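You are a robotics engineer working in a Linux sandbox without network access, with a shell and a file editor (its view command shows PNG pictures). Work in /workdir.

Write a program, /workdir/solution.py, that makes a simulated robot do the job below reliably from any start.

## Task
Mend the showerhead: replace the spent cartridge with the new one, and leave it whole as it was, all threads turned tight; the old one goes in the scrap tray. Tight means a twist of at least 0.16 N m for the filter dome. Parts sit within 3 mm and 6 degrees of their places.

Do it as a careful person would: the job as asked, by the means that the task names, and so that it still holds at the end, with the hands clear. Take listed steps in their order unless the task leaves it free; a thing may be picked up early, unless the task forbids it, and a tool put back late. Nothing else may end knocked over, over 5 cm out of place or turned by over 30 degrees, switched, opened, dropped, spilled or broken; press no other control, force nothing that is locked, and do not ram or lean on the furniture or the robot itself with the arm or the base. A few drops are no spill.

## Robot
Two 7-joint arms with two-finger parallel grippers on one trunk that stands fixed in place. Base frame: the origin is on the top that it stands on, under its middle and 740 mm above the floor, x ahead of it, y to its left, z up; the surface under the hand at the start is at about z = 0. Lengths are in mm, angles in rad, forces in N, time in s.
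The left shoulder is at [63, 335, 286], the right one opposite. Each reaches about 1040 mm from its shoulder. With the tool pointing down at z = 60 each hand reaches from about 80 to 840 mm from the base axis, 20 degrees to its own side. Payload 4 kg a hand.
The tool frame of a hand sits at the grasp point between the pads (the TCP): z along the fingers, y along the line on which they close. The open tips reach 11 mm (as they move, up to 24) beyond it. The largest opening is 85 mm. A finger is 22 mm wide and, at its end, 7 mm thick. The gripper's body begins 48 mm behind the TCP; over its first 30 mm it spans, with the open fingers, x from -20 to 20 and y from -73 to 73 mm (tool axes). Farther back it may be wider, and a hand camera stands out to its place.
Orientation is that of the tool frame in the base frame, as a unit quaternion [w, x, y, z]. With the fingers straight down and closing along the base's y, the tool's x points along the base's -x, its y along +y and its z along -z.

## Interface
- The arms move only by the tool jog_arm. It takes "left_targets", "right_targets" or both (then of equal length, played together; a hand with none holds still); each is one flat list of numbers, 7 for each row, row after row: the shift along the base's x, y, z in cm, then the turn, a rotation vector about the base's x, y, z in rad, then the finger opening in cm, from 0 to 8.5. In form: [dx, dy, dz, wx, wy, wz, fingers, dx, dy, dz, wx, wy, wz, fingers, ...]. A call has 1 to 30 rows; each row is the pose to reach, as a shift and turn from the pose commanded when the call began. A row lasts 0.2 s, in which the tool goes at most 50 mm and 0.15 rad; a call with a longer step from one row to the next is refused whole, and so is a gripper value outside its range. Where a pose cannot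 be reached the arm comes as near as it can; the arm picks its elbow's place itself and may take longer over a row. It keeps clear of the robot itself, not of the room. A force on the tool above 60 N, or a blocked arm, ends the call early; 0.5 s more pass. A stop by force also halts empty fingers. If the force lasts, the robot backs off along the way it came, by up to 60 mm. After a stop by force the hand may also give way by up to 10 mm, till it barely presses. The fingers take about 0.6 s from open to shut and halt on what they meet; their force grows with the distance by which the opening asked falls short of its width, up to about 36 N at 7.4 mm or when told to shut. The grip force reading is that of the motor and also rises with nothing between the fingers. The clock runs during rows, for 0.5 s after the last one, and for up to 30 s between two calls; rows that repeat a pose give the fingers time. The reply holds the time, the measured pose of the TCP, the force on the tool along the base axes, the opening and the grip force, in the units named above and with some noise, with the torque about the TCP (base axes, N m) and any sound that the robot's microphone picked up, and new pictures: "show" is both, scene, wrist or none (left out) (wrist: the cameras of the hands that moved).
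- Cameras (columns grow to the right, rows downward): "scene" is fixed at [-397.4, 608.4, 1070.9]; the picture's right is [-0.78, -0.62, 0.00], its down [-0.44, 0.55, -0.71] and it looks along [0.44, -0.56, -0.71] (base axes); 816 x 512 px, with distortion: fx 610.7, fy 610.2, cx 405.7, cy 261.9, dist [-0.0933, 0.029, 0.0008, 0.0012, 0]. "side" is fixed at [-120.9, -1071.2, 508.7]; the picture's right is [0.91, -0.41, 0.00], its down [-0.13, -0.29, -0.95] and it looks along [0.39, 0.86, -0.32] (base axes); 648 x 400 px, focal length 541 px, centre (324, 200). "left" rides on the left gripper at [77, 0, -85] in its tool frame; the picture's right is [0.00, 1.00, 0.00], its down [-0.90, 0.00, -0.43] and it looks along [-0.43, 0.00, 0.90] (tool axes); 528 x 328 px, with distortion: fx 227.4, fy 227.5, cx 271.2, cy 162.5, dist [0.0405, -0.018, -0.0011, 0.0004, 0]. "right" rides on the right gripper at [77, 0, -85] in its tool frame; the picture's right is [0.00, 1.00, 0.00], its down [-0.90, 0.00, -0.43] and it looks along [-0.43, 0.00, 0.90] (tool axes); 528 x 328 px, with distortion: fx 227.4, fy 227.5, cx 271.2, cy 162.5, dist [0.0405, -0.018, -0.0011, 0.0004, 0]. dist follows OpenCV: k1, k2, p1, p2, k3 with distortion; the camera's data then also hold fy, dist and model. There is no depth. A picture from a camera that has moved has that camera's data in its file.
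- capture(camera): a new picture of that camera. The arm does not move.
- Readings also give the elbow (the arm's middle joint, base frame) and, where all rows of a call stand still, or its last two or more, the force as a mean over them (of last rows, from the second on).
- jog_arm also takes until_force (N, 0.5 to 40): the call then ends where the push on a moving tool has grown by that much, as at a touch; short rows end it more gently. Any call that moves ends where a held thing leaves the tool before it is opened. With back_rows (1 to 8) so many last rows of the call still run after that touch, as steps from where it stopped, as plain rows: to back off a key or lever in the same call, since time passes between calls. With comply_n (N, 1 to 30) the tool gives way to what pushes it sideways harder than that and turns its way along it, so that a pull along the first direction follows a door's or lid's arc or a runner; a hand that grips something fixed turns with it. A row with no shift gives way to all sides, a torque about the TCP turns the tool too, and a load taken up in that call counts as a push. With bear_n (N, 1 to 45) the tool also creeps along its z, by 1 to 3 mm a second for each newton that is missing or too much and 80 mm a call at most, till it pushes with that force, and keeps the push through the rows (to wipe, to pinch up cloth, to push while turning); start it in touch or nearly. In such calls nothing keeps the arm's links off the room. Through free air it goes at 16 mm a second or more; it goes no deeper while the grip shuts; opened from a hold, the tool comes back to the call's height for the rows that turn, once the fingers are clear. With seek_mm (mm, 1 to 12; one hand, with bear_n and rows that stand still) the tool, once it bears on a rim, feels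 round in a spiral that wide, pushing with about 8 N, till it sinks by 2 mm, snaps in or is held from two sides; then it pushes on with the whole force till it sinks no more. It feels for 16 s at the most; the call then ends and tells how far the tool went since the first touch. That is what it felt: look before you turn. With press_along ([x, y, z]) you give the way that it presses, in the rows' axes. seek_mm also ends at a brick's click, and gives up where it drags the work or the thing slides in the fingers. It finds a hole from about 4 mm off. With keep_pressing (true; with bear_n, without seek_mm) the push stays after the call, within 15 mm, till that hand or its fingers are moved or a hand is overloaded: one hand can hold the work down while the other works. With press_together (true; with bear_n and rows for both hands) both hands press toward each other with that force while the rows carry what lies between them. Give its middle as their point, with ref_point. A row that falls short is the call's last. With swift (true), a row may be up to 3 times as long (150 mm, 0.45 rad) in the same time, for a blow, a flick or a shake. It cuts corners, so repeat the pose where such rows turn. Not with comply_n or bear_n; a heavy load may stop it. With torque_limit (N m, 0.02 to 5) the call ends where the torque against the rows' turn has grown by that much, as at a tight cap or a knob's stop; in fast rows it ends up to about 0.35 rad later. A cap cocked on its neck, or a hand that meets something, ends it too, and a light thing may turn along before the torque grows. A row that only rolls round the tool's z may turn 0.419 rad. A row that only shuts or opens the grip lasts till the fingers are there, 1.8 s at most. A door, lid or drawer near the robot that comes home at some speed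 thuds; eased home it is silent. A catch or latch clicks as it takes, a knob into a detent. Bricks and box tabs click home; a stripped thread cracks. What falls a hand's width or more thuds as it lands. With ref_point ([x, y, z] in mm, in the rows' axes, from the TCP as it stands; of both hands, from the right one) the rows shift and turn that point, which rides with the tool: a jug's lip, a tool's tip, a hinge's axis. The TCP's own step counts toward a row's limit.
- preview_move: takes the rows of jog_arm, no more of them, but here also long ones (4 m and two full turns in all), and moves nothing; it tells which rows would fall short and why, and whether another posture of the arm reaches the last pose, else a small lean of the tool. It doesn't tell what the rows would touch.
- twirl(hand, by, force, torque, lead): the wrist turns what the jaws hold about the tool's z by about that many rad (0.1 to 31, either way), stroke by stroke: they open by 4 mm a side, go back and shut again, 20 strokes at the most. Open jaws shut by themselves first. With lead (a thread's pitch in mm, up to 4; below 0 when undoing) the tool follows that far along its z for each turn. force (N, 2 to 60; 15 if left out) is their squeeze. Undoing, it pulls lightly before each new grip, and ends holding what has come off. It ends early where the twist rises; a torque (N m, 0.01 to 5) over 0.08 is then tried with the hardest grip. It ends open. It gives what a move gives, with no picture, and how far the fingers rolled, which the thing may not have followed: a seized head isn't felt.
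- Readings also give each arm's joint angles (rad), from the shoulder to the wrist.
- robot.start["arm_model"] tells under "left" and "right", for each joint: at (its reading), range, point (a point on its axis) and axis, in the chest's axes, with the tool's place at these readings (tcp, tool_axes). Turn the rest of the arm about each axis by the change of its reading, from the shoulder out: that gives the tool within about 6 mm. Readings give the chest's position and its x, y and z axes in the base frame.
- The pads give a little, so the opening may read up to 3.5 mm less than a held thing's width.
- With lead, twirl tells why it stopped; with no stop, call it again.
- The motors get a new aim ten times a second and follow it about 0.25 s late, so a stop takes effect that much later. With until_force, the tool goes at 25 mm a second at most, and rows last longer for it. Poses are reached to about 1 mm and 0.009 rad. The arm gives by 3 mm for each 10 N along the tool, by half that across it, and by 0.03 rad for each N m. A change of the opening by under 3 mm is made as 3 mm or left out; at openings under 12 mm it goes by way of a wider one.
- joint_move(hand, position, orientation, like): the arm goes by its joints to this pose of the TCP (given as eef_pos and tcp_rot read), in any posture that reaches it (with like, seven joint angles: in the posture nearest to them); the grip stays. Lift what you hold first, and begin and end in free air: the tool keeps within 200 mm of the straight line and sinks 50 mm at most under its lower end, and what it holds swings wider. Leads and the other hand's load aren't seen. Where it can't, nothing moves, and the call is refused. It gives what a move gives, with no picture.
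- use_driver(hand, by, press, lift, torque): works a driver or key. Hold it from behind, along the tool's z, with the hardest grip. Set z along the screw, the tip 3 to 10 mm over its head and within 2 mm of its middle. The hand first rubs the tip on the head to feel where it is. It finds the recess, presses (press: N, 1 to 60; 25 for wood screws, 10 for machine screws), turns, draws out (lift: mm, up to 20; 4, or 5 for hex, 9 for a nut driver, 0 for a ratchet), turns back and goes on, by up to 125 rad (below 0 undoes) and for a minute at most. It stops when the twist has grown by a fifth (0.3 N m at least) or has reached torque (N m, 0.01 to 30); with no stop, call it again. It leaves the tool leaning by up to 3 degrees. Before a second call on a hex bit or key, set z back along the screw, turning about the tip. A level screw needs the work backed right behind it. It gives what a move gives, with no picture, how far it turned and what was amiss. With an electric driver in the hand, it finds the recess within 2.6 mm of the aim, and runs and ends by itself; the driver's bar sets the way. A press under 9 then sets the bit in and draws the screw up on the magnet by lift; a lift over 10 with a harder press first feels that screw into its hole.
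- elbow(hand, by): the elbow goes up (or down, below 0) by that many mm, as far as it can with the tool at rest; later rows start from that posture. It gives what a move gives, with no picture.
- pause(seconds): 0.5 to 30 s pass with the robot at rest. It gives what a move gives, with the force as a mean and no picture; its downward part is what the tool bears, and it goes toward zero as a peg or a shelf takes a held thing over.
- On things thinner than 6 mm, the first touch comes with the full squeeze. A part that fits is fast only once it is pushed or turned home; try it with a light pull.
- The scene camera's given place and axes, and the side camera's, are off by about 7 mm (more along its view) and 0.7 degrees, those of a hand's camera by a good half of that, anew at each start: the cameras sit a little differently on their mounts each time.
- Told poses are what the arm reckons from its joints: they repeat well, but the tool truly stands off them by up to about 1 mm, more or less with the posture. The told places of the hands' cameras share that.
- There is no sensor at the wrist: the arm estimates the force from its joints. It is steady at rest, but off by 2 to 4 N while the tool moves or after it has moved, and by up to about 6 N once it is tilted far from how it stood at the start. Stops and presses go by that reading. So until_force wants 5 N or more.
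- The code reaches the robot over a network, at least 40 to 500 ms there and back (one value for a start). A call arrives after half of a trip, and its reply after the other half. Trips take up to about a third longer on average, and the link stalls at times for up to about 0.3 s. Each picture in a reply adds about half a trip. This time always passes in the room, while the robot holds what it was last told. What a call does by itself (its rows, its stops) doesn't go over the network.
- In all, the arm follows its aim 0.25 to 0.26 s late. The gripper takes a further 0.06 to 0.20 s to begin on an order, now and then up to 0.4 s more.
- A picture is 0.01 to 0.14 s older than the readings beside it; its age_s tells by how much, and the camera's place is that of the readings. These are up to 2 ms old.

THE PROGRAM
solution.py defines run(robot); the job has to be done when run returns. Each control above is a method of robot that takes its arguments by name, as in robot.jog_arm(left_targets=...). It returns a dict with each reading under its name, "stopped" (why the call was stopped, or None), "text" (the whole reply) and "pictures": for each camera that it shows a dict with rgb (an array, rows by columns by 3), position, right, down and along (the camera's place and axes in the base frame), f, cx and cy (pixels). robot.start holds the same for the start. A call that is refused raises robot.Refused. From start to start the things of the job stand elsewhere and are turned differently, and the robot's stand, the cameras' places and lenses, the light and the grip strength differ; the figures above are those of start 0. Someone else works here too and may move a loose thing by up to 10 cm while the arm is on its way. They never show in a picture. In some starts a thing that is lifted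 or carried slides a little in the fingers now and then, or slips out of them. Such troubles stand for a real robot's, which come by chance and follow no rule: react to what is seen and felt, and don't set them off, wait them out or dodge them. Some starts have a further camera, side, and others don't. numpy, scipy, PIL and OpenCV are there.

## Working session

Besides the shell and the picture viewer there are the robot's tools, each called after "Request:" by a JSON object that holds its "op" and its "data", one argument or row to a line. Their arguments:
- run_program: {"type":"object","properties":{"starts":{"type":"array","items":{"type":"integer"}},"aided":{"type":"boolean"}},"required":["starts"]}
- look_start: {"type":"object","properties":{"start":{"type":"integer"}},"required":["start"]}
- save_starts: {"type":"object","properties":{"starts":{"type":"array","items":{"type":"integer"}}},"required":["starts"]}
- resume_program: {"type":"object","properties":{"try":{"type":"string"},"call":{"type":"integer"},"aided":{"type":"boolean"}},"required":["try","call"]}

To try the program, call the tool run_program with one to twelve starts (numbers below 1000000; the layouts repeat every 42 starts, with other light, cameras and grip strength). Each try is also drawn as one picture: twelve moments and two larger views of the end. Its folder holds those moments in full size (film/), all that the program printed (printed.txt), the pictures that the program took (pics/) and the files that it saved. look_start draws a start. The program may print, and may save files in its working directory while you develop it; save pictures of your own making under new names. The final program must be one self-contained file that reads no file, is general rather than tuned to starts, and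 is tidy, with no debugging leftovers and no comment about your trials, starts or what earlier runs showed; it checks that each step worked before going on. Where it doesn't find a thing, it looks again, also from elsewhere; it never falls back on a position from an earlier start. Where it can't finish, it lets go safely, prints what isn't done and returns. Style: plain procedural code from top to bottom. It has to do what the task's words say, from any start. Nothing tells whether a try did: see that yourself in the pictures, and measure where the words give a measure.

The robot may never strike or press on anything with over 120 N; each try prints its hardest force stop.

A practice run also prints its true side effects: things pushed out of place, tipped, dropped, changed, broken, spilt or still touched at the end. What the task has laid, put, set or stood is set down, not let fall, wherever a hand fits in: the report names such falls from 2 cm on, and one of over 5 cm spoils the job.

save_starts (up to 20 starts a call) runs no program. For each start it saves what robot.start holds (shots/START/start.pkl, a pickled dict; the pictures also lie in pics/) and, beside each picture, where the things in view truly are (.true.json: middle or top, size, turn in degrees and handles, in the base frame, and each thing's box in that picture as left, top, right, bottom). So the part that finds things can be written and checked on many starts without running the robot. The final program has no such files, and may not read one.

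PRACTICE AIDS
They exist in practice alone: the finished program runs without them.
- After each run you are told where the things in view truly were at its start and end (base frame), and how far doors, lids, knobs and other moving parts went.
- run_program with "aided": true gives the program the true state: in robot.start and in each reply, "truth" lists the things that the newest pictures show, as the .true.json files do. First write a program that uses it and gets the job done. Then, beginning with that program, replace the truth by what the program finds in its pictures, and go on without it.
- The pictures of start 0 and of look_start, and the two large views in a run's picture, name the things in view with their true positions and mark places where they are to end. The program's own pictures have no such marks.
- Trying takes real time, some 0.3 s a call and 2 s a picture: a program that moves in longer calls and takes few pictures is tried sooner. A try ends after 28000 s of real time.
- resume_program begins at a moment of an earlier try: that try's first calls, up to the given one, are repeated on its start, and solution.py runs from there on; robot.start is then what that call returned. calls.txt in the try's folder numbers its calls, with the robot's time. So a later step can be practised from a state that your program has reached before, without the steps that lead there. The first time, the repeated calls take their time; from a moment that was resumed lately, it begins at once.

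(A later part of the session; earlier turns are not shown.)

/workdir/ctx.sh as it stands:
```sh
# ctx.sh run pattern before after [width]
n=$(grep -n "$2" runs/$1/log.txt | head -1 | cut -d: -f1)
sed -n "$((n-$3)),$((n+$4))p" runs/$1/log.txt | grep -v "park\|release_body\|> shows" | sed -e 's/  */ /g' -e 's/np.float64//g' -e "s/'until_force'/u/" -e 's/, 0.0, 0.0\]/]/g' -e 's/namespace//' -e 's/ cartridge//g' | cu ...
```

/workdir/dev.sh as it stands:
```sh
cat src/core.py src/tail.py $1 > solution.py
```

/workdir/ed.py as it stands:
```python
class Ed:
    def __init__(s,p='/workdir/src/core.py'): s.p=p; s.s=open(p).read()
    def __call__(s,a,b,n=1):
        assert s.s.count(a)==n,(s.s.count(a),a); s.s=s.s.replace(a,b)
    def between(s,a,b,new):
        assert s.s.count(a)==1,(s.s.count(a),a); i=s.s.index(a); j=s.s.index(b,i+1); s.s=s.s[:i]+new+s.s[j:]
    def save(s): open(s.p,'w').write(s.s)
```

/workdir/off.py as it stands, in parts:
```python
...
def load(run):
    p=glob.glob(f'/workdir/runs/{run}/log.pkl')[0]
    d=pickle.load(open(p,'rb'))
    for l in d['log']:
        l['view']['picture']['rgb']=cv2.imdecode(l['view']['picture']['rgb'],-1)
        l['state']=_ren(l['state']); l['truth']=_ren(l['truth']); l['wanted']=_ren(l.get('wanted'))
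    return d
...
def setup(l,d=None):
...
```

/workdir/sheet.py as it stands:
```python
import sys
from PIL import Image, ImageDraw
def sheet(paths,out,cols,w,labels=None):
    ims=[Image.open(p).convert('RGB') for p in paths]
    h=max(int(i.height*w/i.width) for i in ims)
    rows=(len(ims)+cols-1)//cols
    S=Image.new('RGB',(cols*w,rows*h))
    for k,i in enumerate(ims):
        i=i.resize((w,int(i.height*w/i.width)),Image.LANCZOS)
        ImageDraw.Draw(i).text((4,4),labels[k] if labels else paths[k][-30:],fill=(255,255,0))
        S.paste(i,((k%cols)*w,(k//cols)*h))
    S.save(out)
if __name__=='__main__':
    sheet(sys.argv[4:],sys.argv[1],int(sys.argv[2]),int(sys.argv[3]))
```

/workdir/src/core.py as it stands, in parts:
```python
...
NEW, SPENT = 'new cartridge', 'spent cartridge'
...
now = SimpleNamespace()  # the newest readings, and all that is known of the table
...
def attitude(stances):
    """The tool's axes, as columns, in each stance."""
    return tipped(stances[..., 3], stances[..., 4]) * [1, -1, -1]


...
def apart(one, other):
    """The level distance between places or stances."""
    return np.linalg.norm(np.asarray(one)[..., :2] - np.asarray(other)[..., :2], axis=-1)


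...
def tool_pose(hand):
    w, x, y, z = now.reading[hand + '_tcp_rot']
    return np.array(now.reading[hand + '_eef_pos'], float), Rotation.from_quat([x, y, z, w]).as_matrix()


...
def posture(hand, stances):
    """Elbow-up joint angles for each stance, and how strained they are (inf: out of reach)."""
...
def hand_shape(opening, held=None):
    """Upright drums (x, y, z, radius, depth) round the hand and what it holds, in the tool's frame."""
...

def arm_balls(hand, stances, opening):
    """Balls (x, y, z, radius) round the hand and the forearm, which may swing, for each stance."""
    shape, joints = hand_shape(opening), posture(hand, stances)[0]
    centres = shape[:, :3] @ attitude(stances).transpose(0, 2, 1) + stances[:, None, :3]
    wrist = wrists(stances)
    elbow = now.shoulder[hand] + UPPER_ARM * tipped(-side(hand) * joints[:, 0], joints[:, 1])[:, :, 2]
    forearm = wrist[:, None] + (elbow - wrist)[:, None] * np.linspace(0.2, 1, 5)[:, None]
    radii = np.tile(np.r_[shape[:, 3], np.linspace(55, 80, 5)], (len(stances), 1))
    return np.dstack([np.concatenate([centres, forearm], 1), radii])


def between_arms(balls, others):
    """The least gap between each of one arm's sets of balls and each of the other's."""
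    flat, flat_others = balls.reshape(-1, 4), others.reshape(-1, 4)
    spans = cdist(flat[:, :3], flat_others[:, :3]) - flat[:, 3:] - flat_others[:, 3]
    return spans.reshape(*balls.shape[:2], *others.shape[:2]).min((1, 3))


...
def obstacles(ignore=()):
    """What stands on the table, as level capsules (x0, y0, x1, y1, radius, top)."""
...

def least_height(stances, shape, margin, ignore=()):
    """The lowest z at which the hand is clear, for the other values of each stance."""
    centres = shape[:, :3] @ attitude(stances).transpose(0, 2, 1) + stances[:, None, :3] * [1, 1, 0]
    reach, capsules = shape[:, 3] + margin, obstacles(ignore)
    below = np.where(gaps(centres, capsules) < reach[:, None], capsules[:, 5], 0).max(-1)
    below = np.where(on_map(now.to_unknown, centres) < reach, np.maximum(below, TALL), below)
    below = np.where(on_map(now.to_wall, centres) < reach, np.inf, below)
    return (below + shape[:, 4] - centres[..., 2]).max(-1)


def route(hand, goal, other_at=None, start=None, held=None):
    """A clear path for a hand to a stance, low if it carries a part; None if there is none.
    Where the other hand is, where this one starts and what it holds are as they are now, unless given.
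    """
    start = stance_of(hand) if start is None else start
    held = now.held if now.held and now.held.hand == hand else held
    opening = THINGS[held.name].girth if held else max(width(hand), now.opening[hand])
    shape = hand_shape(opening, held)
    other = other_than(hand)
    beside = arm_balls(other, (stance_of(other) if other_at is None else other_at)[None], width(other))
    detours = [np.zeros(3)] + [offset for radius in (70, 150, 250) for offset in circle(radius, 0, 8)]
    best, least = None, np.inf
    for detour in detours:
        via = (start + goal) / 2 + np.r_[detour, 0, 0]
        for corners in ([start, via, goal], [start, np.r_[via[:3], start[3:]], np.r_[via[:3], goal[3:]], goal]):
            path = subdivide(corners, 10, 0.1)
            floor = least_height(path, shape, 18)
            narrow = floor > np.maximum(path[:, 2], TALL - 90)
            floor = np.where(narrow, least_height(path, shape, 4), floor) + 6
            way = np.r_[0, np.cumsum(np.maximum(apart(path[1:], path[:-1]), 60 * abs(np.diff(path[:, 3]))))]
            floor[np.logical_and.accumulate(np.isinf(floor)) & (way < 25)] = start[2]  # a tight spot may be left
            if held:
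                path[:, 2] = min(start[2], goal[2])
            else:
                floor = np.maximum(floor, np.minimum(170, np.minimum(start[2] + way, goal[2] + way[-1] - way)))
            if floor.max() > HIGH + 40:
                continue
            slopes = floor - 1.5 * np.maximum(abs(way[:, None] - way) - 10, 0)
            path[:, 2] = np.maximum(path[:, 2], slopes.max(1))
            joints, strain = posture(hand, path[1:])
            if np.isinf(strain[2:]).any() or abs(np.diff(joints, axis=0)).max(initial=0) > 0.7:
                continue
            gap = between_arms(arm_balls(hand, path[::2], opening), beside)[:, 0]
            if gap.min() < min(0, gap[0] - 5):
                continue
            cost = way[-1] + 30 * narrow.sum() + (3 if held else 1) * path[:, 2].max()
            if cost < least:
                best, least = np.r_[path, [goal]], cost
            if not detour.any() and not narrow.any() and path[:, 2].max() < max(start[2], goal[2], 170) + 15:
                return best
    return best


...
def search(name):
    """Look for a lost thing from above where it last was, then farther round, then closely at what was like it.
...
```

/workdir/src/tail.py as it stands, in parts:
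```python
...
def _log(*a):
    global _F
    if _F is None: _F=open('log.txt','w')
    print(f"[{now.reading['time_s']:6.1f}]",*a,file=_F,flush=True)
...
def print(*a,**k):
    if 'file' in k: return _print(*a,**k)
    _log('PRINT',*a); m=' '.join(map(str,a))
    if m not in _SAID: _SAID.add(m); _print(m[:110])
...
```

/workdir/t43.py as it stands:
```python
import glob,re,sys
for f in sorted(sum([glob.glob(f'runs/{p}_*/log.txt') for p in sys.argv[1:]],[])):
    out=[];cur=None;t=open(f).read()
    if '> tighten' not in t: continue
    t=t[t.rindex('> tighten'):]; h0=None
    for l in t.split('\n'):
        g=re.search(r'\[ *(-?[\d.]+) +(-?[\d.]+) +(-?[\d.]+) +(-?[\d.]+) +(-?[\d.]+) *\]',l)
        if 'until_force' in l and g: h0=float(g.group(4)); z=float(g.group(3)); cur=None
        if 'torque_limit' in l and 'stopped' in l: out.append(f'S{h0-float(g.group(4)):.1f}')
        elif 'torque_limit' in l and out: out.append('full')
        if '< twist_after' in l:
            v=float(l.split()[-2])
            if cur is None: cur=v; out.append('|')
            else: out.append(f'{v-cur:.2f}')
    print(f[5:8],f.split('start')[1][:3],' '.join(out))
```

View /workdir/v/ends.png

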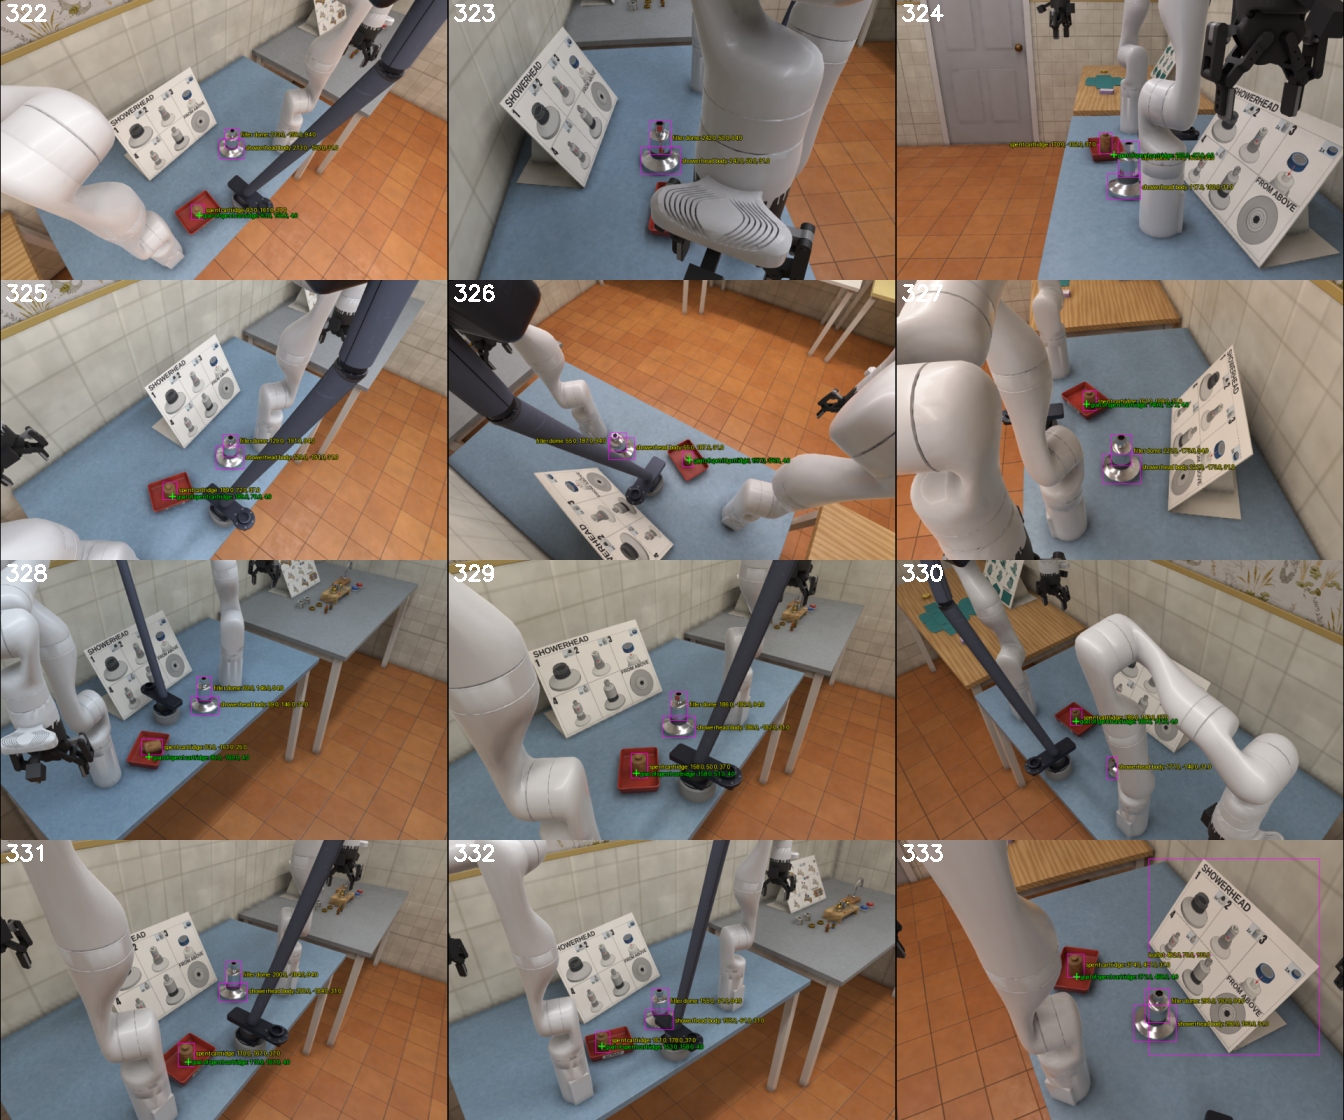

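```bash
cd /workdir && ls runs/048_start328/pics/*.png | wc -l; ls runs/048_start328/pics/*.png | sed 's/.*\///' | tr '\n' ' '; grep capture runs/048_start328/calls.txt | awk '{printf "%s:%s ", NR, $2}'; ls runs/048_start323/pics/*.png | tail -2
```

```text
53
000_left.png 000_right.png 000_scene.png 000_side.png 006_left.png 010_left.png 013_left.png 015_right.png 018_right.png 020_right.png 043_right.png 045_right.png 049_right.png 052_right.png 054_right.png 122_right.png 125_right.png 129_right.png 131_right.png 133_right.png 137_right.png 143_right.png 147_right.png 151_right.png 154_right.png 156_right.png 158_right.png 163_right.png 168_right.png 189_right.png 193_right.png 198_right.png 201_right.png 205_right.png 211_right.png 229_right.png 232_right.png 237_right.png 240_right.png 248_right.png 251_right.png 260_right.png 263_right.png 270_right.png 273_right.png 278_right.png 282_right.png 285_right.png 291_right.png 294_right.png 299_right.png 301_right.png 383_right.png 1:4.5 2:10.6 3:15.1 4:17.2 5:21.8 6:26.3 7:62.8 8:66.5 9:73.5 10:77.2 11:79.3 12:195.2 13:200.7 14:204.2 15:205.8 16:207.3 17:211.8 18:220.5 19:225.0 20:229.1 21:233.1 22:234.8 23:236.3 24:240.7 25:249.1 26:283.4 27:287.4 28:299.1 29:301.4 30:303.3 31:315.4 32:340.3 33:344.6 34:352.4 35:356.0 36:370.0 37:372.7 38:386.6 39:390.8 40:399.3 41:402.6 42:409.7 43:413.1 44:419.2 45:425.7 46:429.6 47:439.0 48:441.1 49:597.6 runs/048_start323/pics/356_right.png
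runs/048_start323/pics/441_right.png
```

```bash
cd /workdir && p=runs/048_start328/pics; python3 sheet.py v/s.png 3 440 $p/193_right.png $p/198_right.png $p/201_right.png $p/205_right.png $p/211_right.png runs/048_start323/pics/441_right.png; awk '$2>286 && $2<318' runs/048_start328/calls.txt | tr '\n' ';'
```

```text
161 287.1 s jog_arm;162 287.4 s capture;163 289.3 s jog_arm;164 293.4 s jog_arm;165 294.1 s preview_move;166 298.9 s jog_arm;167 299.1 s capture;168 299.8 s preview_move;169 301.2 s jog_arm;170 301.4 s capture;171 302.1 s preview_move;172 303.0 s jog_arm;173 303.3 s capture;174 308.4 s jog_arm;175 310.1 s jog_arm;176 312.3 s jog_arm;177 313.7 s jog_arm;178 315.2 s jog_arm;179 315.4 s capture;180 317.5 s jog_arm;181 317.8 s preview_move;
```

View /workdir/v/s.png

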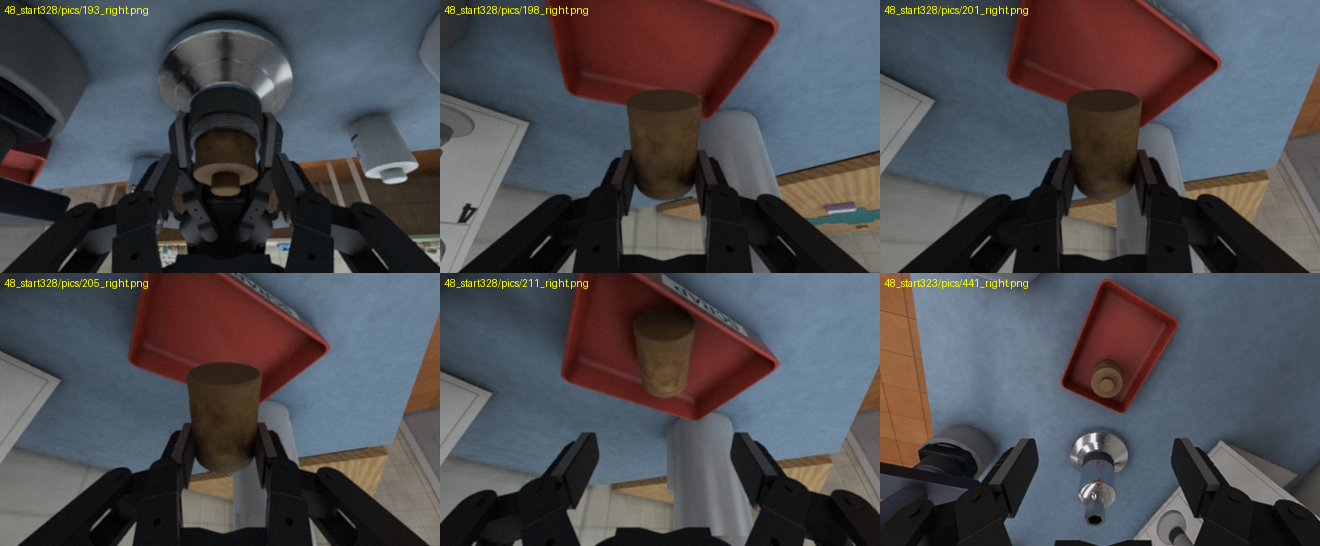

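```bash
cd /workdir; cat > solution.py <<'E'
def run(robot):
    s=robot.start
    for k in ('right_eef_pos','right_tcp_rot','right_ft_force','right_gripper_width','right_grip_force','left_eef_pos','left_tcp_rot','stopped'): print(k,s[k])
    for c in ('right','left','scene'):
        r=robot.capture(camera=c)
    print([(t['name'],t.get('centre'),t.get('tilt')) for t in r['truth']])
E
```

```text
(no output)
```

Request:
{"op": "resume_program", "data": {
  "try": "048_start328",
  "call": 164,
  "aided": true
}}

```text
start 328: the program ran to its end; ended at 295 s after 3 calls; force stops 0; side effects: shower head is still touched; shower spent is still touched; picture: runs/049_start328/film.png
truly, at the start (base frame, mm): showerhead body middle [71.0, 143.0, 31.0], turned 47.0 degrees; new cartridge middle [170.0, 282.0, 33.0], turned 45.0 degrees; filter dome middle [71.0, 143.0, 94.0], turned 47.0 degrees; shower scrap top [90.0, -169.0, 4.0], turned 119.0 degrees
truly, at the end (base frame, mm): showerhead body middle [72.0, 144.0, 31.0], turned 47.0 degrees; new cartridge middle [170.0, 282.0, 33.0], turned 45.0 degrees; strainer cap middle [-40.0, 231.0, 7.0], turned 62.0 degrees; filter dome middle [200.0, -10.0, 42.0], turned -60.0 degrees; spent cartridge middle [71.0, 144.0, 125.0], turned 47.0 degrees; shower scrap top [90.0, -169.0, 4.0], turned 119.0 degrees; leaflet middle [-223.0, 82.0, 133.0], turned 94.0 degrees; scrap tray middle [90.0, -169.0, 15.0], turned 119.0 degrees
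right_eef_pos [63.7, 145.8, 155.4]
right_tcp_rot [0.271, 0.125, 0.954, -0.036]
right_ft_force [0.8, -1.3, 1.9]
right_gripper_width 40.8
right_grip_force 25.7
left_eef_pos [79.8, 141.8, 51.8]
left_tcp_rot [-0.059, 0.881, -0.116, -0.454]
stopped None
[('showerhead body', [72.0, 144.0, 31.0], 0), ('new cartridge', [170.0, 282.0, 33.0], 0), ('strainer cap', [-40.0, 231.0, 7.0], 0), ('filter dome', [200.0, -10.0, 42.0], 0), ('spent cartridge', [71.0, 144.0, 125.0], 0), ('shower scrap', None, None), ('leaflet', [-223.0, 82.0, 133.0], 0), ('scrap tray', [90.0, -169.0, 15.0], 0)]
```

```bash
cd /workdir && cat > x_rows.py <<'E'

# ---- development probe: log the rows of carries
_act2=act
def act(control,**k):
    h=now.held
    if h and control=='jog_arm' and h.hand+'_targets' in k and len(k)==1 and h.name==SPENT:
        p,a=tool_pose(h.hand)
        for row in np.array(k[h.hand+'_targets']).reshape(-1,7):
            ax=Rotation.from_rotvec(row[3:6]).as_matrix()@a
            _log('   ROW',(p+10*row[:3]).round(0),'mid',(p+10*row[:3]+ax@h.middle).round(0),'axis',(ax@h.axis).round(2),'head',round(float(np.arctan2(ax[0,1],-ax[1,1])),2))
    return _act2(control,**k)
E
sh dev.sh x_rows.py
```

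```text
(no output)
```

Request:
{"op": "run_program", "data": {
  "starts": [328,333],
  "aided": true
}}

```text
start 328: the program ran to its end; ended at 662 s after 373 calls; force stops 0; side effects: none; picture: runs/050_start328/film.png
truly, at the start (base frame, mm): showerhead body middle [71.0, 143.0, 31.0], turned 47.0 degrees; new cartridge middle [170.0, 282.0, 33.0], turned 45.0 degrees; filter dome middle [71.0, 143.0, 94.0], turned 47.0 degrees; shower scrap top [90.0, -169.0, 4.0], turned 119.0 degrees
truly, at the end (base frame, mm): showerhead body middle [72.0, 145.0, 31.0], turned 46.0 degrees; new cartridge middle [72.0, 145.0, 61.0], turned 73.0 degrees; strainer cap middle [72.0, 145.0, 91.0], turned 45.0 degrees; filter dome middle [72.0, 145.0, 94.0], turned 86.0 degrees; spent cartridge middle [80.0, -175.0, 37.0], turned -71.0 degrees; shower scrap top [90.0, -169.0, 4.0], turned 119.0 degrees
The showerhead is mended.

start 333: the program ran to its end; ended at 570 s after 348 calls; force stops 0; side effects: none; picture: runs/050_start333/film.png
truly, at the start (base frame, mm): showerhead body middle [289.0, 190.0, 31.0], turned -118.0 degrees; new cartridge middle [174.0, 136.0, 33.0], turned 137.0 degrees; filter dome middle [289.0, 190.0, 94.0], turned -118.0 degrees; shower scrap top [372.0, 458.0, 4.0], turned -170.0 degrees; leaflet middle [482.0, 76.0, 133.0], turned -134.0 degrees; scrap tray middle [372.0, 458.0, 15.0], turned -170.0 degrees
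truly, at the end (base frame, mm): showerhead body middle [291.0, 193.0, 31.0], turned -129.0 degrees; new cartridge middle [291.0, 193.0, 61.0], turned 128.0 degrees; strainer cap middle [291.0, 192.0, 91.0], turned -82.0 degrees; filter dome middle [291.0, 193.0, 94.0], turned -55.0 degrees; spent cartridge middle [374.0, 457.0, 37.0], turned 78.0 degrees; shower scrap top [372.0, 458.0, 4.0], turned -170.0 degrees; leaflet middle [482.0, 76.0, 133.0], turned -134.0 degrees
The showerhead is mended.
```

```bash
cd /workdir && cp src/core.py solution.py; sh ctx.sh 050_start328 "> set_down tray" 1 32 170; python3 t43.py 050; python3 sheet.py v/s.png 2 600 runs/049_start328/pics/*right.png runs/049_start328/pics/*scene.png 2>&1 | tail -1; ls runs/049_start328/pics/*.png
```

```text
[ 361.6] < take True 0.4s
[ 361.6] > set_down tray
[ 362.9] elbo r 0 {'by': 300} [ 64. 141.3 154.5 3.4 0.56] w 40.0 F [-0.7, 0.0, 0.7] Mz -0.47 e -58 right hand out of reach, approached as far as the arm can: row 1
[ 362.9] ROW [ 70. 129. 152.] mid [ 77. 130. 123.] axis [-0.01 -0. 1. ] head -3.0
[ 362.9] ROW [ 78. 116. 152.] mid [ 84. 116. 123.] axis [-0.01 -0. 1. ] head -3.13
[ 362.9] ROW [ 85. 103. 152.] mid [ 91. 102. 123.] axis [-0.01 0. 1. ] head 3.02
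[ 362.9] ROW [ 92. 89. 152.] mid [ 98. 88. 123.] axis [-0.01 0. 1. ] head 2.9
[ 362.9] ROW [ 99. 76. 148.] mid [105. 74. 119.] axis [-0.01 0. 1. ] head 2.77
[ 362.9] ROW [106. 63. 161.] mid [112. 60. 132.] axis [-0.01 0. 1. ] head 2.64
[ 362.9] ROW [113. 50. 183.] mid [118. 46. 154.] axis [-0. 0. 1.] head 2.51
[ 362.9] ROW [119. 36. 202.] mid [124. 31. 173.] axis [-0. 0. 1.] head 2.38
[ 362.9] ROW [117. 15. 195.] mid [122. 10. 167.] axis [-0. 0. 1.] head 2.26
[ 362.9] ROW [114. -4. 167.] mid [117. -9. 138.] axis [-0. 0. 1.] head 2.16
[ 362.9] ROW [110. -23. 138.] mid [113. -29. 109.] axis [-0. 0. 1.] head 2.07
[ 362.9] ROW [105. -46. 123.] mid [108. -52. 94.] axis [-0. 0. 1.] head 1.95
[ 362.9] ROW [100. -71. 122.] mid [102. -78. 94.] axis [-0. 0. 1.] head 1.82
[ 362.9] ROW [ 95. -97. 122.] mid [ 96. -103. 94.] axis [-0. 0. 1.] head 1.69
[ 362.9] ROW [ 90. -122. 122.] mid [ 90. -129. 94.] axis [0. 0. 1.] head 1.57
[ 362.9] ROW [ 84. -148. 122.] mid [ 84. -154. 94.] axis [0. 0. 1.] head 1.44
[ 362.9] ROW [ 79. -173. 122.] mid [ 78. -179. 94.] axis [-0. 0. 1.] head 1.31
[ 367.7] jog_ r 17 [ 79. -172.6 122.6 1.31 0.54] w 40.0 F [0.1, -1.2, 1.5] Mz -0.23 e -7 
[ 367.7] OBS#29 r tray body[71.0, 143.3, 31.0] err[-0.0, 0.3] tilt0 tray[80.8, -174.4, 15.0, -1.3, 0.0] err[-9.2, -5.4] tilt0 lost stack [] 0.3s
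[ 373.3] jog_ r 20 {u: 6} [ 81.5 -170.3 66.3 1.31 0.54] w 40.0 F [0.7, -1.0, 1.5] Mz -0.19 e -10 stopped in row 20 (right hand): the force on the tool changed by as mu
[ 375.3] jog_ r 3 [ 81.6 -170. 66.3 1.31 0.54] w 56.4 F [0.2, -1.1, 2.5] Mz -0.13 e -10 
[ 376.6] jog_ r 3 [ 81.6 -170.3 111. 1.31 0.54] w 56.4 F [-0.8, -0.6, 2.4] Mz -0.42 e -10 
[ 378.4] jog_ r 3 [ 81.6 -170.3 110.7 1.31 0.54] w 85.2 F [-0.9, -0.6, 2.3] Mz -0.39 e -10 
[ 378.4] OBS#30 r spent body[71.0, 143.3, 31.0] err[-0.0, 0.3] tilt0 spent[80.5, -173.8, 37.0] err[0.5, 1.2] tilt0 lost stack [] 0.3s
[ 378.4] < set_down None 1.1s
[ 380.6] jog_ l 3 [ 79.4 145.4 51.7 0.26 0.85] w 78.8 F [0.2, 3.7, 3.0] Mz 0.29 e 47 
[ 384.1] jog_ r 9 [ 275.6 -285.6 290.6 0.36 0.15] w 85.2 F [0.0, 0.8, 0.5] Mz -0.15 e -21 
[ 385.5] jog_ r 3 [ 349.7 -329.8 360.6 0. 0. ] w 85.2 F [0.3, 0.6, 1.2] Mz -0.32 e -22 
050 328 S0.5 | 0.31 0.69 0.63
050 333 S0.7 | 0.36 0.58 0.54
runs/049_start328/pics/197_right.png
runs/049_start328/pics/198_left.png
runs/049_start328/pics/199_scene.png
```

```bash
cd /workdir && cat > t49.py <<'E'
from off import *
import re,time
def st(l):
    g=re.search(r'\[ *(-?[\d.]+) +(-?[\d.]+) +(-?[\d.]+) +(-?[\d.]+) +(-?[\d.]+) *\] w',l); return np.array(g.groups(),float)
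out=[]
for f in sorted(sum([glob.glob(f'runs/{p}_*/log.txt') for p in sys.argv[1:]],[])):
    ST={};arm=False;found=None;holder=None
    for l in open(f):
        if ' jog_ ' in l: ST['left' if ' jog_ l' in l else 'right']=st(l)
        if '< hold_body True' in l: holder=1
        if '> release_body' in l: holder=None
        if '> set_down' in l and holder: arm=dict(ST)
        if arm and 'OBS#' in l: found=(int(re.search(r'OBS#(\d+)',l).group(1)),arm,dict(ST)); break
    if not found: continue
    d=pickle.load(open(f[:-3]+'pkl','rb')); l=d['log'][found[0]]; setup(l,d)
    if not now.held or not now.holder: continue
    h=now.held.hand; C.stance_of=lambda x:found[1][x].copy(); C.width=lambda x:41 if x==h else 56
    t=time.process_time(); path=C.route(h,found[2][h]); t=time.process_time()-t
    if path is None: out.append((-99,f[5:17]+' None')); continue
    pts=now.held.rims@C.attitude(path).transpose(0,2,1)+path[:,None,:3]
    g=C.between_arms(np.dstack([pts,np.zeros(pts.shape[:2])]),C.arm_balls(now.holder,found[1][now.holder][None],56))[:,0]
    out.append((g.min(),f"{f[14:17]}:{g[0]:.0f}/{g.min():.0f}/L{C.apart(path[1:],path[:-1]).sum():.0f}/z{path[:,2].max():.0f}"))
print(len(out),' '.join(s for _,s in sorted(out)[:24]))
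E
python3 t49.py 039 040 042 047 050
```

```text
44 301:8/-11/L251/z146 305:20/-10/L200/z151 270:9/-7/L238/z151 255:19/-6/L307/z151 328:10/-5/L332/z202 262:9/-4/L201/z152 304:8/-4/L205/z152 290:19/-4/L281/z147 314:14/-3/L534/z190 292:19/-3/L250/z202 250:20/-1/L249/z201 258:18/-0/L277/z152 261:19/3/L168/z152 254:8/5/L235/z151 257:7/7/L361/z191 310:8/8/L312/z152 253:8/8/L150/z151 246:8/8/L284/z156 256:8/8/L329/z152 260:8/8/L208/z152 264:9/9/L126/z152 251:9/9/L276/z152 311:9/9/L230/z152 318:9/9/L387/z151
```

```bash
cd /workdir && python3 - <<'E'
from ed import *
rep=Ed()
rep('''def arm_balls(hand, stances, opening):
    """Balls (x, y, z, radius) round the hand and the forearm, which may swing, for each stance."""
    shape, joints = hand_shape(opening), posture(hand, stances)[0]
''','''def arm_balls(hand, stances, opening, held=None):
    """Balls (x, y, z, radius) round the hand, what it holds and the forearm, which may swing, for each stance."""
    shape, joints = hand_shape(opening, held), posture(hand, stances)[0]
''')
rep("""            cost = way[-1] + 30 * narrow.sum() + (3 if held else 1) * path[:, 2].max()
            if cost < least:
                best, least = np.r_[path, [goal]], cost
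            if not detour.any() and not narrow.any() and path[:, 2].max() < max(start[2], goal[2], 170) + 15:
""","""            risk = narrow.sum()
            if held:
                gap = between_arms(arm_balls(hand, path, opening, held), beside)[:, 0]
                risk += max(min(gap[0] - 2, 8) - gap.min(), 0)
            cost = way[-1] + 30 * risk + (3 if held else 1) * path[:, 2].max()
            if cost < least:
                best, least = np.r_[path, [goal]], cost
            if not detour.any() and not risk and path[:, 2].max() < max(start[2], goal[2], 170) + 15:
""")
rep.save()
E
python3 t49.py 039 040 042 047 050; awk 'length>120' src/core.py
```

```text
44 305:20/-10/L200/z151 328:10/-5/L332/z202 304:8/-4/L205/z152 314:14/-3/L534/z190 292:19/-3/L250/z202 290:19/0/L288/z147 301:8/3/L261/z146 255:19/4/L328/z151 254:8/5/L235/z151 250:20/5/L248/z201 257:7/7/L361/z191 310:8/8/L312/z152 253:8/8/L150/z151 246:8/8/L284/z156 256:8/8/L329/z152 260:8/8/L208/z152 264:9/9/L126/z152 270:9/9/L252/z151 251:9/9/L276/z152 311:9/9/L230/z152 318:9/9/L387/z151 262:9/9/L232/z152 302:11/11/L224/z152 258:18/12/L282/z152
```

```bash
cd /workdir && cp src/core.py src/core_soft.py && cp src/core_v12.py src/core.py && python3 - <<'E'
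from ed import *
rep=Ed()
rep('''def least_height(stances, shape, margin, ignore=()):
    """The lowest z at which the hand is clear, for the other values of each stance."""
''','''def least_height(stances, shape, margin, ignore=(), extra=()):
    """The lowest z at which the hand is clear, also of some extra capsules, for the other values of each stance."""
''')
rep("shape[:, 3] + margin, obstacles(ignore)\n","shape[:, 3] + margin, np.array([*obstacles(ignore), *extra])\n")
rep("""    detours = [np.zeros(3)]""","""    knuckles = [(x, y, x, y, radius, z + radius / 2) for x, y, z, radius in beside[0] if held and z < 120]
    detours = [np.zeros(3)]""")
rep("""            floor = np.where(narrow, least_height(path, shape, 4), floor) + 6
""","""            floor = np.maximum(np.where(narrow, 0, floor), least_height(path, shape, 4, extra=knuckles)) + 6
""")
rep.save()
E
sed -i 's/\[:24\]/[:44]/' t49.py; python3 t49.py 039 040 042 047 050; awk 'length>120' src/core.py
```

```text
44 328:7/-2/L403/z221 314:7/-1/L534/z223 292:21/2/L237/z213 250:22/3/L235/z214 257:8/8/L361/z191 310:9/9/L312/z154 301:9/9/L261/z175 253:9/9/L150/z154 264:9/9/L126/z154 304:9/9/L205/z182 246:9/9/L284/z156 260:9/9/L208/z155 256:10/10/L329/z154 251:10/10/L276/z154 318:10/10/L387/z154 311:10/10/L230/z155 262:10/10/L201/z181 305:21/11/L200/z195 254:11/11/L235/z181 302:11/11/L224/z154 270:16/14/L238/z181 255:21/15/L307/z177 248:19/17/L318/z173 258:19/19/L277/z178 313:19/19/L319/z173 261:19/19/L168/z177 245:19/19/L221/z153 290:19/19/L281/z173 333:19/19/L337/z172 303:19/19/L263/z173 249:19/19/L344/z149 320:20/20/L315/z154 275:20/20/L139/z152 308:20/20/L135/z152 247:20/20/L405/z155 312:20/20/L401/z173 289:20/20/L405/z156 316:20/20/L237/z153 259:20/20/L280/z156 319:20/20/L334/z152 315:20/20/L398/z151 317:20/20/L136/z153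 321:20/20/L259/z152 252:20/20/L330/z152
```

```bash
cd /workdir && sed -i 's/\[:44\]/[:9]/' t49.py; sed -i 's/print(len(out),/print(len(out),sorted(int(s.split("z")[-1]) for _,s in out if "z" in s)[::-4],/' t49.py; sed -i 's/if held and z < 120/if held and z < 160/' src/core.py; python3 t49.py 039 040 042 047 050
```

```text
44 [248, 247, 246, 240, 178, 173, 172, 155, 154, 153, 152] 256:10/10/L329/z154 270:10/10/L252/z154 318:10/10/L387/z154 311:10/10/L230/z155 262:10/10/L201/z181 305:21/11/L200/z195 302:11/11/L224/z154 328:27/13/L403/z246 314:27/14/L534/z248
```

```bash
cd /workdir && python3 - <<'E'
from ed import *
rep=Ed()
rep("""            floor = np.maximum(np.where(narrow, 0, floor), least_height(path, shape, 4, extra=knuckles)) + 6
""","""            floor = np.where(narrow, least_height(path, shape, 4), floor) + 6
            if held and other_hand:
                floor = np.maximum(floor, least_height(path, shape[len(hand_shape(opening)):], 4, extra=other_hand))
""")
rep("""    knuckles = [(x, y, x, y, radius, z + radius / 2) for x, y, z, radius in beside[0] if held and z < 160]
""","""    other_hand = [(x, y, x, y, radius, z + 0.8 * radius) for x, y, z, radius in beside[0] if z < 160]
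""")
rep.save()
E
python3 t49.py 039 040 042 047 050; awk 'length>120' src/core.py
```

```text
44 [248, 247, 246, 240, 178, 173, 172, 153, 152, 152, 151] 256:9/9/L329/z152 270:9/9/L252/z152 318:9/9/L387/z151 311:9/9/L230/z153 262:9/9/L201/z181 305:21/11/L200/z195 302:11/11/L224/z152 328:27/13/L403/z246 314:27/14/L534/z248
```

```bash
cd /workdir && python3 - <<'E'
from ed import *
rep=Ed()
rep("""            floor = np.where(narrow, least_height(path, shape, 4), floor) + 6
            if held and other_hand:
                floor = np.maximum(floor, least_height(path, shape[len(hand_shape(opening)):], 4, extra=other_hand))
""","""            floor = np.maximum(np.where(narrow, 0, floor), least_height(path, shape, 4, extra=knuckles)) + 6
""")
rep("""    other_hand = [(x, y, x, y, radius, z + 0.8 * radius) for x, y, z, radius in beside[0] if z < 160]
""","""    knuckles = [(x, y, x, y, radius, z + radius / 2) for x, y, z, radius in beside[0] if held and z < 120]
""")
rep.save()
E
python3 t49.py 039 040 042 047 050; awk 'length>120' src/core.py; diff src/core_v12.py src/core.py | grep -c '^>' ; cp src/core.py src/core_v13.py; cp src/core.py solution.py
```

```text
44 [223, 195, 181, 177, 173, 156, 155, 154, 154, 153, 152] 328:7/-2/L403/z221 314:7/-1/L534/z223 292:21/2/L237/z213 250:22/3/L235/z214 257:8/8/L361/z191 310:9/9/L312/z154 301:9/9/L261/z175 253:9/9/L150/z154 264:9/9/L126/z154
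5
```

Request:
{"op": "run_program", "data": {
  "starts": [334,335,336,337,338,339,340,341,342,343,344,345]
}}

```text
start 334: the program ran to its end; ended at 669 s after 425 calls; force stops 0; side effects: none; picture: runs/051_start334/film.png
truly, at the start (base frame, mm): showerhead body middle [77.0, 165.0, 31.0], turned 60.0 degrees; new cartridge middle [243.0, 168.0, 33.0], turned -169.0 degrees; filter dome middle [77.0, 165.0, 94.0], turned 60.0 degrees; shower scrap top [181.0, -70.0, 4.0], turned 60.0 degrees; scrap tray middle [181.0, -70.0, 15.0], turned 60.0 degrees
truly, at the end (base frame, mm): showerhead body middle [74.0, 167.0, 31.0], turned 61.0 degrees; new cartridge middle [74.0, 167.0, 61.0], turned -153.0 degrees; strainer cap middle [74.0, 166.0, 91.0], turned 47.0 degrees; filter dome middle [74.0, 167.0, 94.0], turned 140.0 degrees; spent cartridge middle [183.0, -74.0, 37.0], turned 46.0 degrees; shower scrap top [181.0, -70.0, 4.0], turned 60.0 degrees
there is no room to park the right arm
the right arm fell short: out of reach
The showerhead is mended.

start 335: the program ran to its end; ended at 585 s after 344 calls; force stops 0; side effects: none; picture: runs/051_start335/film.png
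truly, at the start (base frame, mm): showerhead body middle [29.0, -150.0, 31.0], turned -66.0 degrees; new cartridge middle [251.0, -223.0, 33.0], turned 32.0 degrees; filter dome middle [29.0, -150.0, 94.0], turned -66.0 degrees; shower scrap top [152.0, 52.0, 4.0], turned -123.0 degrees; leaflet middle [419.0, -36.0, 133.0], turned -90.0 degrees
truly, at the end (base frame, mm): showerhead body middle [27.0, -155.0, 31.0], turned -72.0 degrees; new cartridge middle [27.0, -155.0, 61.0], turned 24.0 degrees; filter dome middle [27.0, -155.0, 94.0], turned 29.0 degrees; spent cartridge middle [152.0, 53.0, 37.0], turned -19.0 degrees; shower scrap top [152.0, 52.0, 4.0], turned -123.0 degrees
The showerhead is mended.

start 336: the program ran to its end; ended at 538 s after 326 calls; force stops 0; side effects: none; picture: runs/051_start336/film.png
truly, at the start (base frame, mm): showerhead body middle [250.0, -138.0, 31.0], turned -102.0 degrees; new cartridge middle [246.0, -320.0, 33.0], turned 23.0 degrees; filter dome middle [250.0, -138.0, 94.0], turned -102.0 degrees; shower scrap top [83.0, 150.0, 4.0], turned -82.0 degrees; leaflet middle [479.0, -143.0, 133.0], turned -92.0 degrees
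truly, at the end (base frame, mm): showerhead body middle [253.0, -143.0, 31.0], turned -108.0 degrees; new cartridge middle [253.0, -143.0, 61.0], turned -13.0 degrees; filter dome middle [253.0, -143.0, 94.0], turned -37.0 degrees; spent cartridge middle [85.0, 147.0, 37.0], turned 93.0 degrees; shower scrap top [83.0, 150.0, 4.0], turned -82.0 degrees
The showerhead is mended.

start 337: the program ran to its end; ended at 606 s after 348 calls; force stops 0; side effects: none; picture: runs/051_start337/film.png
truly, at the start (base frame, mm): showerhead body middle [234.0, -347.0, 31.0], turned 85.0 degrees; new cartridge middle [216.0, -167.0, 33.0], turned -175.0 degrees; filter dome middle [234.0, -347.0, 94.0], turned 85.0 degrees; shower scrap top [218.0, -569.0, 4.0], turned 100.0 degrees; scrap tray middle [218.0, -569.0, 15.0], turned 100.0 degrees
truly, at the end (base frame, mm): showerhead body middle [233.0, -353.0, 31.0], turned 79.0 degrees; new cartridge middle [233.0, -353.0, 61.0], turned 147.0 degrees; filter dome middle [233.0, -353.0, 94.0], turned 148.0 degrees; spent cartridge middle [221.0, -572.0, 37.0], turned 12.0 degrees; shower scrap top [218.0, -569.0, 4.0], turned 100.0 degrees; scrap tray middle [218.0, -569.0, 15.0], turned 100.0 degrees; leaflet middle [-181.0, -356.0, 133.0], turned 101.0 degrees
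The showerhead is mended.

start 338: the program ran to its end; ended at 665 s after 334 calls; force stops 0; side effects: none; picture: runs/051_start338/film.png
truly, at the start (base frame, mm): showerhead body middle [179.0, 33.0, 31.0], turned 106.0 degrees; new cartridge middle [12.0, 208.0, 33.0], turned 86.0 degrees; filter dome middle [179.0, 33.0, 94.0], turned 106.0 degrees; shower scrap top [129.0, -155.0, 4.0], turned 65.0 degrees; scrap tray middle [129.0, -155.0, 15.0], turned 65.0 degrees
truly, at the end (base frame, mm): showerhead body middle [180.0, 36.0, 31.0], turned 99.0 degrees; new cartridge middle [180.0, 36.0, 61.0], turned 125.0 degrees; filter dome middle [180.0, 36.0, 94.0], turned -161.0 degrees; spent cartridge middle [127.0, -155.0, 37.0], turned -29.0 degrees; shower scrap top [129.0, -155.0, 4.0], turned 65.0 degrees
The showerhead is mended.

start 339: the program ran to its end; ended at 623 s after 379 calls; force stops 0; side effects: none; picture: runs/051_start339/film.png
truly, at the start (base frame, mm): showerhead body middle [120.0, -129.0, 31.0], turned 31.0 degrees; new cartridge middle [152.0, 112.0, 33.0], turned 158.0 degrees; filter dome middle [120.0, -129.0, 94.0], turned 31.0 degrees; shower scrap top [264.0, -329.0, 4.0], turned 132.0 degrees; scrap tray middle [264.0, -329.0, 15.0], turned 132.0 degrees
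truly, at the end (base frame, mm): showerhead body middle [122.0, -133.0, 31.0], turned 21.0 degrees; new cartridge middle [122.0, -133.0, 61.0], turned 172.0 degrees; filter dome middle [122.0, -133.0, 94.0], turned 78.0 degrees; spent cartridge middle [249.0, -312.0, 37.0], turned 104.0 degrees; shower scrap top [264.0, -329.0, 4.0], turned 132.0 degrees
the new cartridge slipped out of the fingers
The showerhead is mended.

start 340: the program ran to its end; ended at 587 s after 330 calls; force stops 0; side effects: none; picture: runs/051_start340/film.png
truly, at the start (base frame, mm): showerhead body middle [190.0, -30.0, 31.0], turned -89.0 degrees; new cartridge middle [161.0, -217.0, 33.0], turned 180.0 degrees; filter dome middle [190.0, -30.0, 94.0], turned -89.0 degrees; shower scrap top [172.0, 124.0, 4.0], turned -92.0 degrees; leaflet middle [420.0, -61.0, 133.0], turned -108.0 degrees; scrap tray middle [172.0, 124.0, 15.0], turned -92.0 degrees
truly, at the end (base frame, mm): showerhead body middle [188.0, -32.0, 31.0], turned -102.0 degrees; new cartridge middle [189.0, -32.0, 61.0], turned 168.0 degrees; filter dome middle [188.0, -32.0, 94.0], turned 30.0 degrees; spent cartridge middle [174.0, 154.0, 37.0], turned 167.0 degrees; shower scrap top [172.0, 124.0, 4.0], turned -92.0 degrees
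The showerhead is mended.

start 341: the program ran to its end; ended at 723 s after 368 calls; force stops 0; side effects: none; picture: runs/051_start341/film.png
truly, at the start (base frame, mm): showerhead body middle [145.0, -49.0, 31.0], turned -35.0 degrees; new cartridge middle [41.0, -173.0, 33.0], turned 108.0 degrees; filter dome middle [145.0, -49.0, 94.0], turned -35.0 degrees; shower scrap top [77.0, 165.0, 4.0], turned -71.0 degrees; leaflet middle [373.0, -67.0, 133.0], turned -85.0 degrees
truly, at the end (base frame, mm): showerhead body middle [145.0, -50.0, 31.0], turned -39.0 degrees; new cartridge middle [145.0, -50.0, 61.0], turned 59.0 degrees; filter dome middle [145.0, -50.0, 94.0], turned -40.0 degrees; spent cartridge middle [75.0, 167.0, 37.0], turned 116.0 degrees; shower scrap top [77.0, 165.0, 4.0], turned -71.0 degrees
The showerhead is mended.

start 342: the program ran to its end; ended at 561 s after 362 calls; force stops 0; side effects: none; picture: runs/051_start342/film.png
truly, at the start (base frame, mm): showerhead body middle [247.0, -112.0, 31.0], turned -73.0 degrees; new cartridge middle [162.0, -258.0, 33.0], turned 161.0 degrees; filter dome middle [247.0, -112.0, 94.0], turned -73.0 degrees; shower scrap top [133.0, 139.0, 4.0], turned -76.0 degrees; leaflet middle [498.0, -230.0, 133.0], turned -101.0 degrees
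truly, at the end (base frame, mm): showerhead body middle [251.0, -115.0, 31.0], turned -77.0 degrees; new cartridge middle [251.0, -115.0, 61.0], turned 172.0 degrees; filter dome middle [251.0, -115.0, 94.0], turned 63.0 degrees; spent cartridge middle [136.0, 115.0, 37.0], turned -173.0 degrees; shower scrap top [133.0, 139.0, 4.0], turned -76.0 degrees
the dome slipped out of the fingers
The showerhead is mended.

start 343: the program ran to its end; ended at 583 s after 352 calls; force stops 0; side effects: none; picture: runs/051_start343/film.png
truly, at the start (base frame, mm): showerhead body middle [327.0, 244.0, 31.0], turned -103.0 degrees; new cartridge middle [229.0, 122.0, 33.0], turned 119.0 degrees; filter dome middle [327.0, 244.0, 94.0], turned -103.0 degrees; shower scrap top [293.0, 475.0, 4.0], turned -119.0 degrees; leaflet middle [497.0, 69.0, 133.0], turned -126.0 degrees; scrap tray middle [293.0, 475.0, 15.0], turned -119.0 degrees
truly, at the end (base frame, mm): showerhead body middle [328.0, 245.0, 31.0], turned -103.0 degrees; new cartridge middle [328.0, 245.0, 61.0], turned 118.0 degrees; filter dome middle [328.0, 245.0, 94.0], turned -47.0 degrees; spent cartridge middle [291.0, 475.0, 37.0], turned -147.0 degrees; shower scrap top [293.0, 475.0, 4.0], turned -119.0 degrees; leaflet middle [497.0, 69.0, 133.0], turned -126.0 degrees
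the new cartridge slipped out of the fingers
The showerhead is mended.

start 344: the program ran to its end; ended at 578 s after 336 calls; force stops 0; side effects: none; picture: runs/051_start344/film.png
truly, at the start (base frame, mm): showerhead body middle [181.0, -29.0, 31.0], turned -53.0 degrees; new cartridge middle [236.0, -170.0, 33.0], turned -43.0 degrees; filter dome middle [181.0, -29.0, 94.0], turned -53.0 degrees; shower scrap top [251.0, 153.0, 4.0], turned -89.0 degrees; leaflet middle [481.0, -128.0, 133.0], turned -72.0 degrees; scrap tray middle [251.0, 153.0, 15.0], turned -89.0 degrees
truly, at the end (base frame, mm): showerhead body middle [180.0, -33.0, 31.0], turned -63.0 degrees; new cartridge middle [180.0, -33.0, 61.0], turned -54.0 degrees; filter dome middle [180.0, -33.0, 94.0], turned 54.0 degrees; spent cartridge middle [250.0, 156.0, 37.0], turned -82.0 degrees; shower scrap top [251.0, 153.0, 4.0], turned -89.0 degrees
The showerhead is mended.

start 345: the program ran to its end; ended at 641 s after 370 calls; force stops 0; side effects: none; picture: runs/051_start345/film.png
truly, at the start (base frame, mm): showerhead body middle [185.0, -236.0, 31.0], turned 70.0 degrees; new cartridge middle [311.0, -303.0, 33.0], turned -154.0 degrees; filter dome middle [185.0, -236.0, 94.0], turned 70.0 degrees; shower scrap top [210.0, -506.0, 4.0], turned 83.0 degrees; scrap tray middle [210.0, -506.0, 15.0], turned 83.0 degrees
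truly, at the end (base frame, mm): showerhead body middle [185.0, -242.0, 31.0], turned 68.0 degrees; new cartridge middle [185.0, -242.0, 61.0], turned 169.0 degrees; filter dome middle [185.0, -242.0, 94.0], turned -105.0 degrees; spent cartridge middle [211.0, -508.0, 37.0], turned 42.0 degrees; shower scrap top [210.0, -506.0, 4.0], turned 83.0 degrees; scrap tray middle [210.0, -506.0, 15.0], turned 83.0 degrees; leaflet middle [-131.0, -323.0, 133.0], turned 98.0 degrees
the dome is no longer between the fingers
The showerhead is mended.
```

```bash
cd /workdir; cmp solution.py src/core.py
```

```text
(no output)
```

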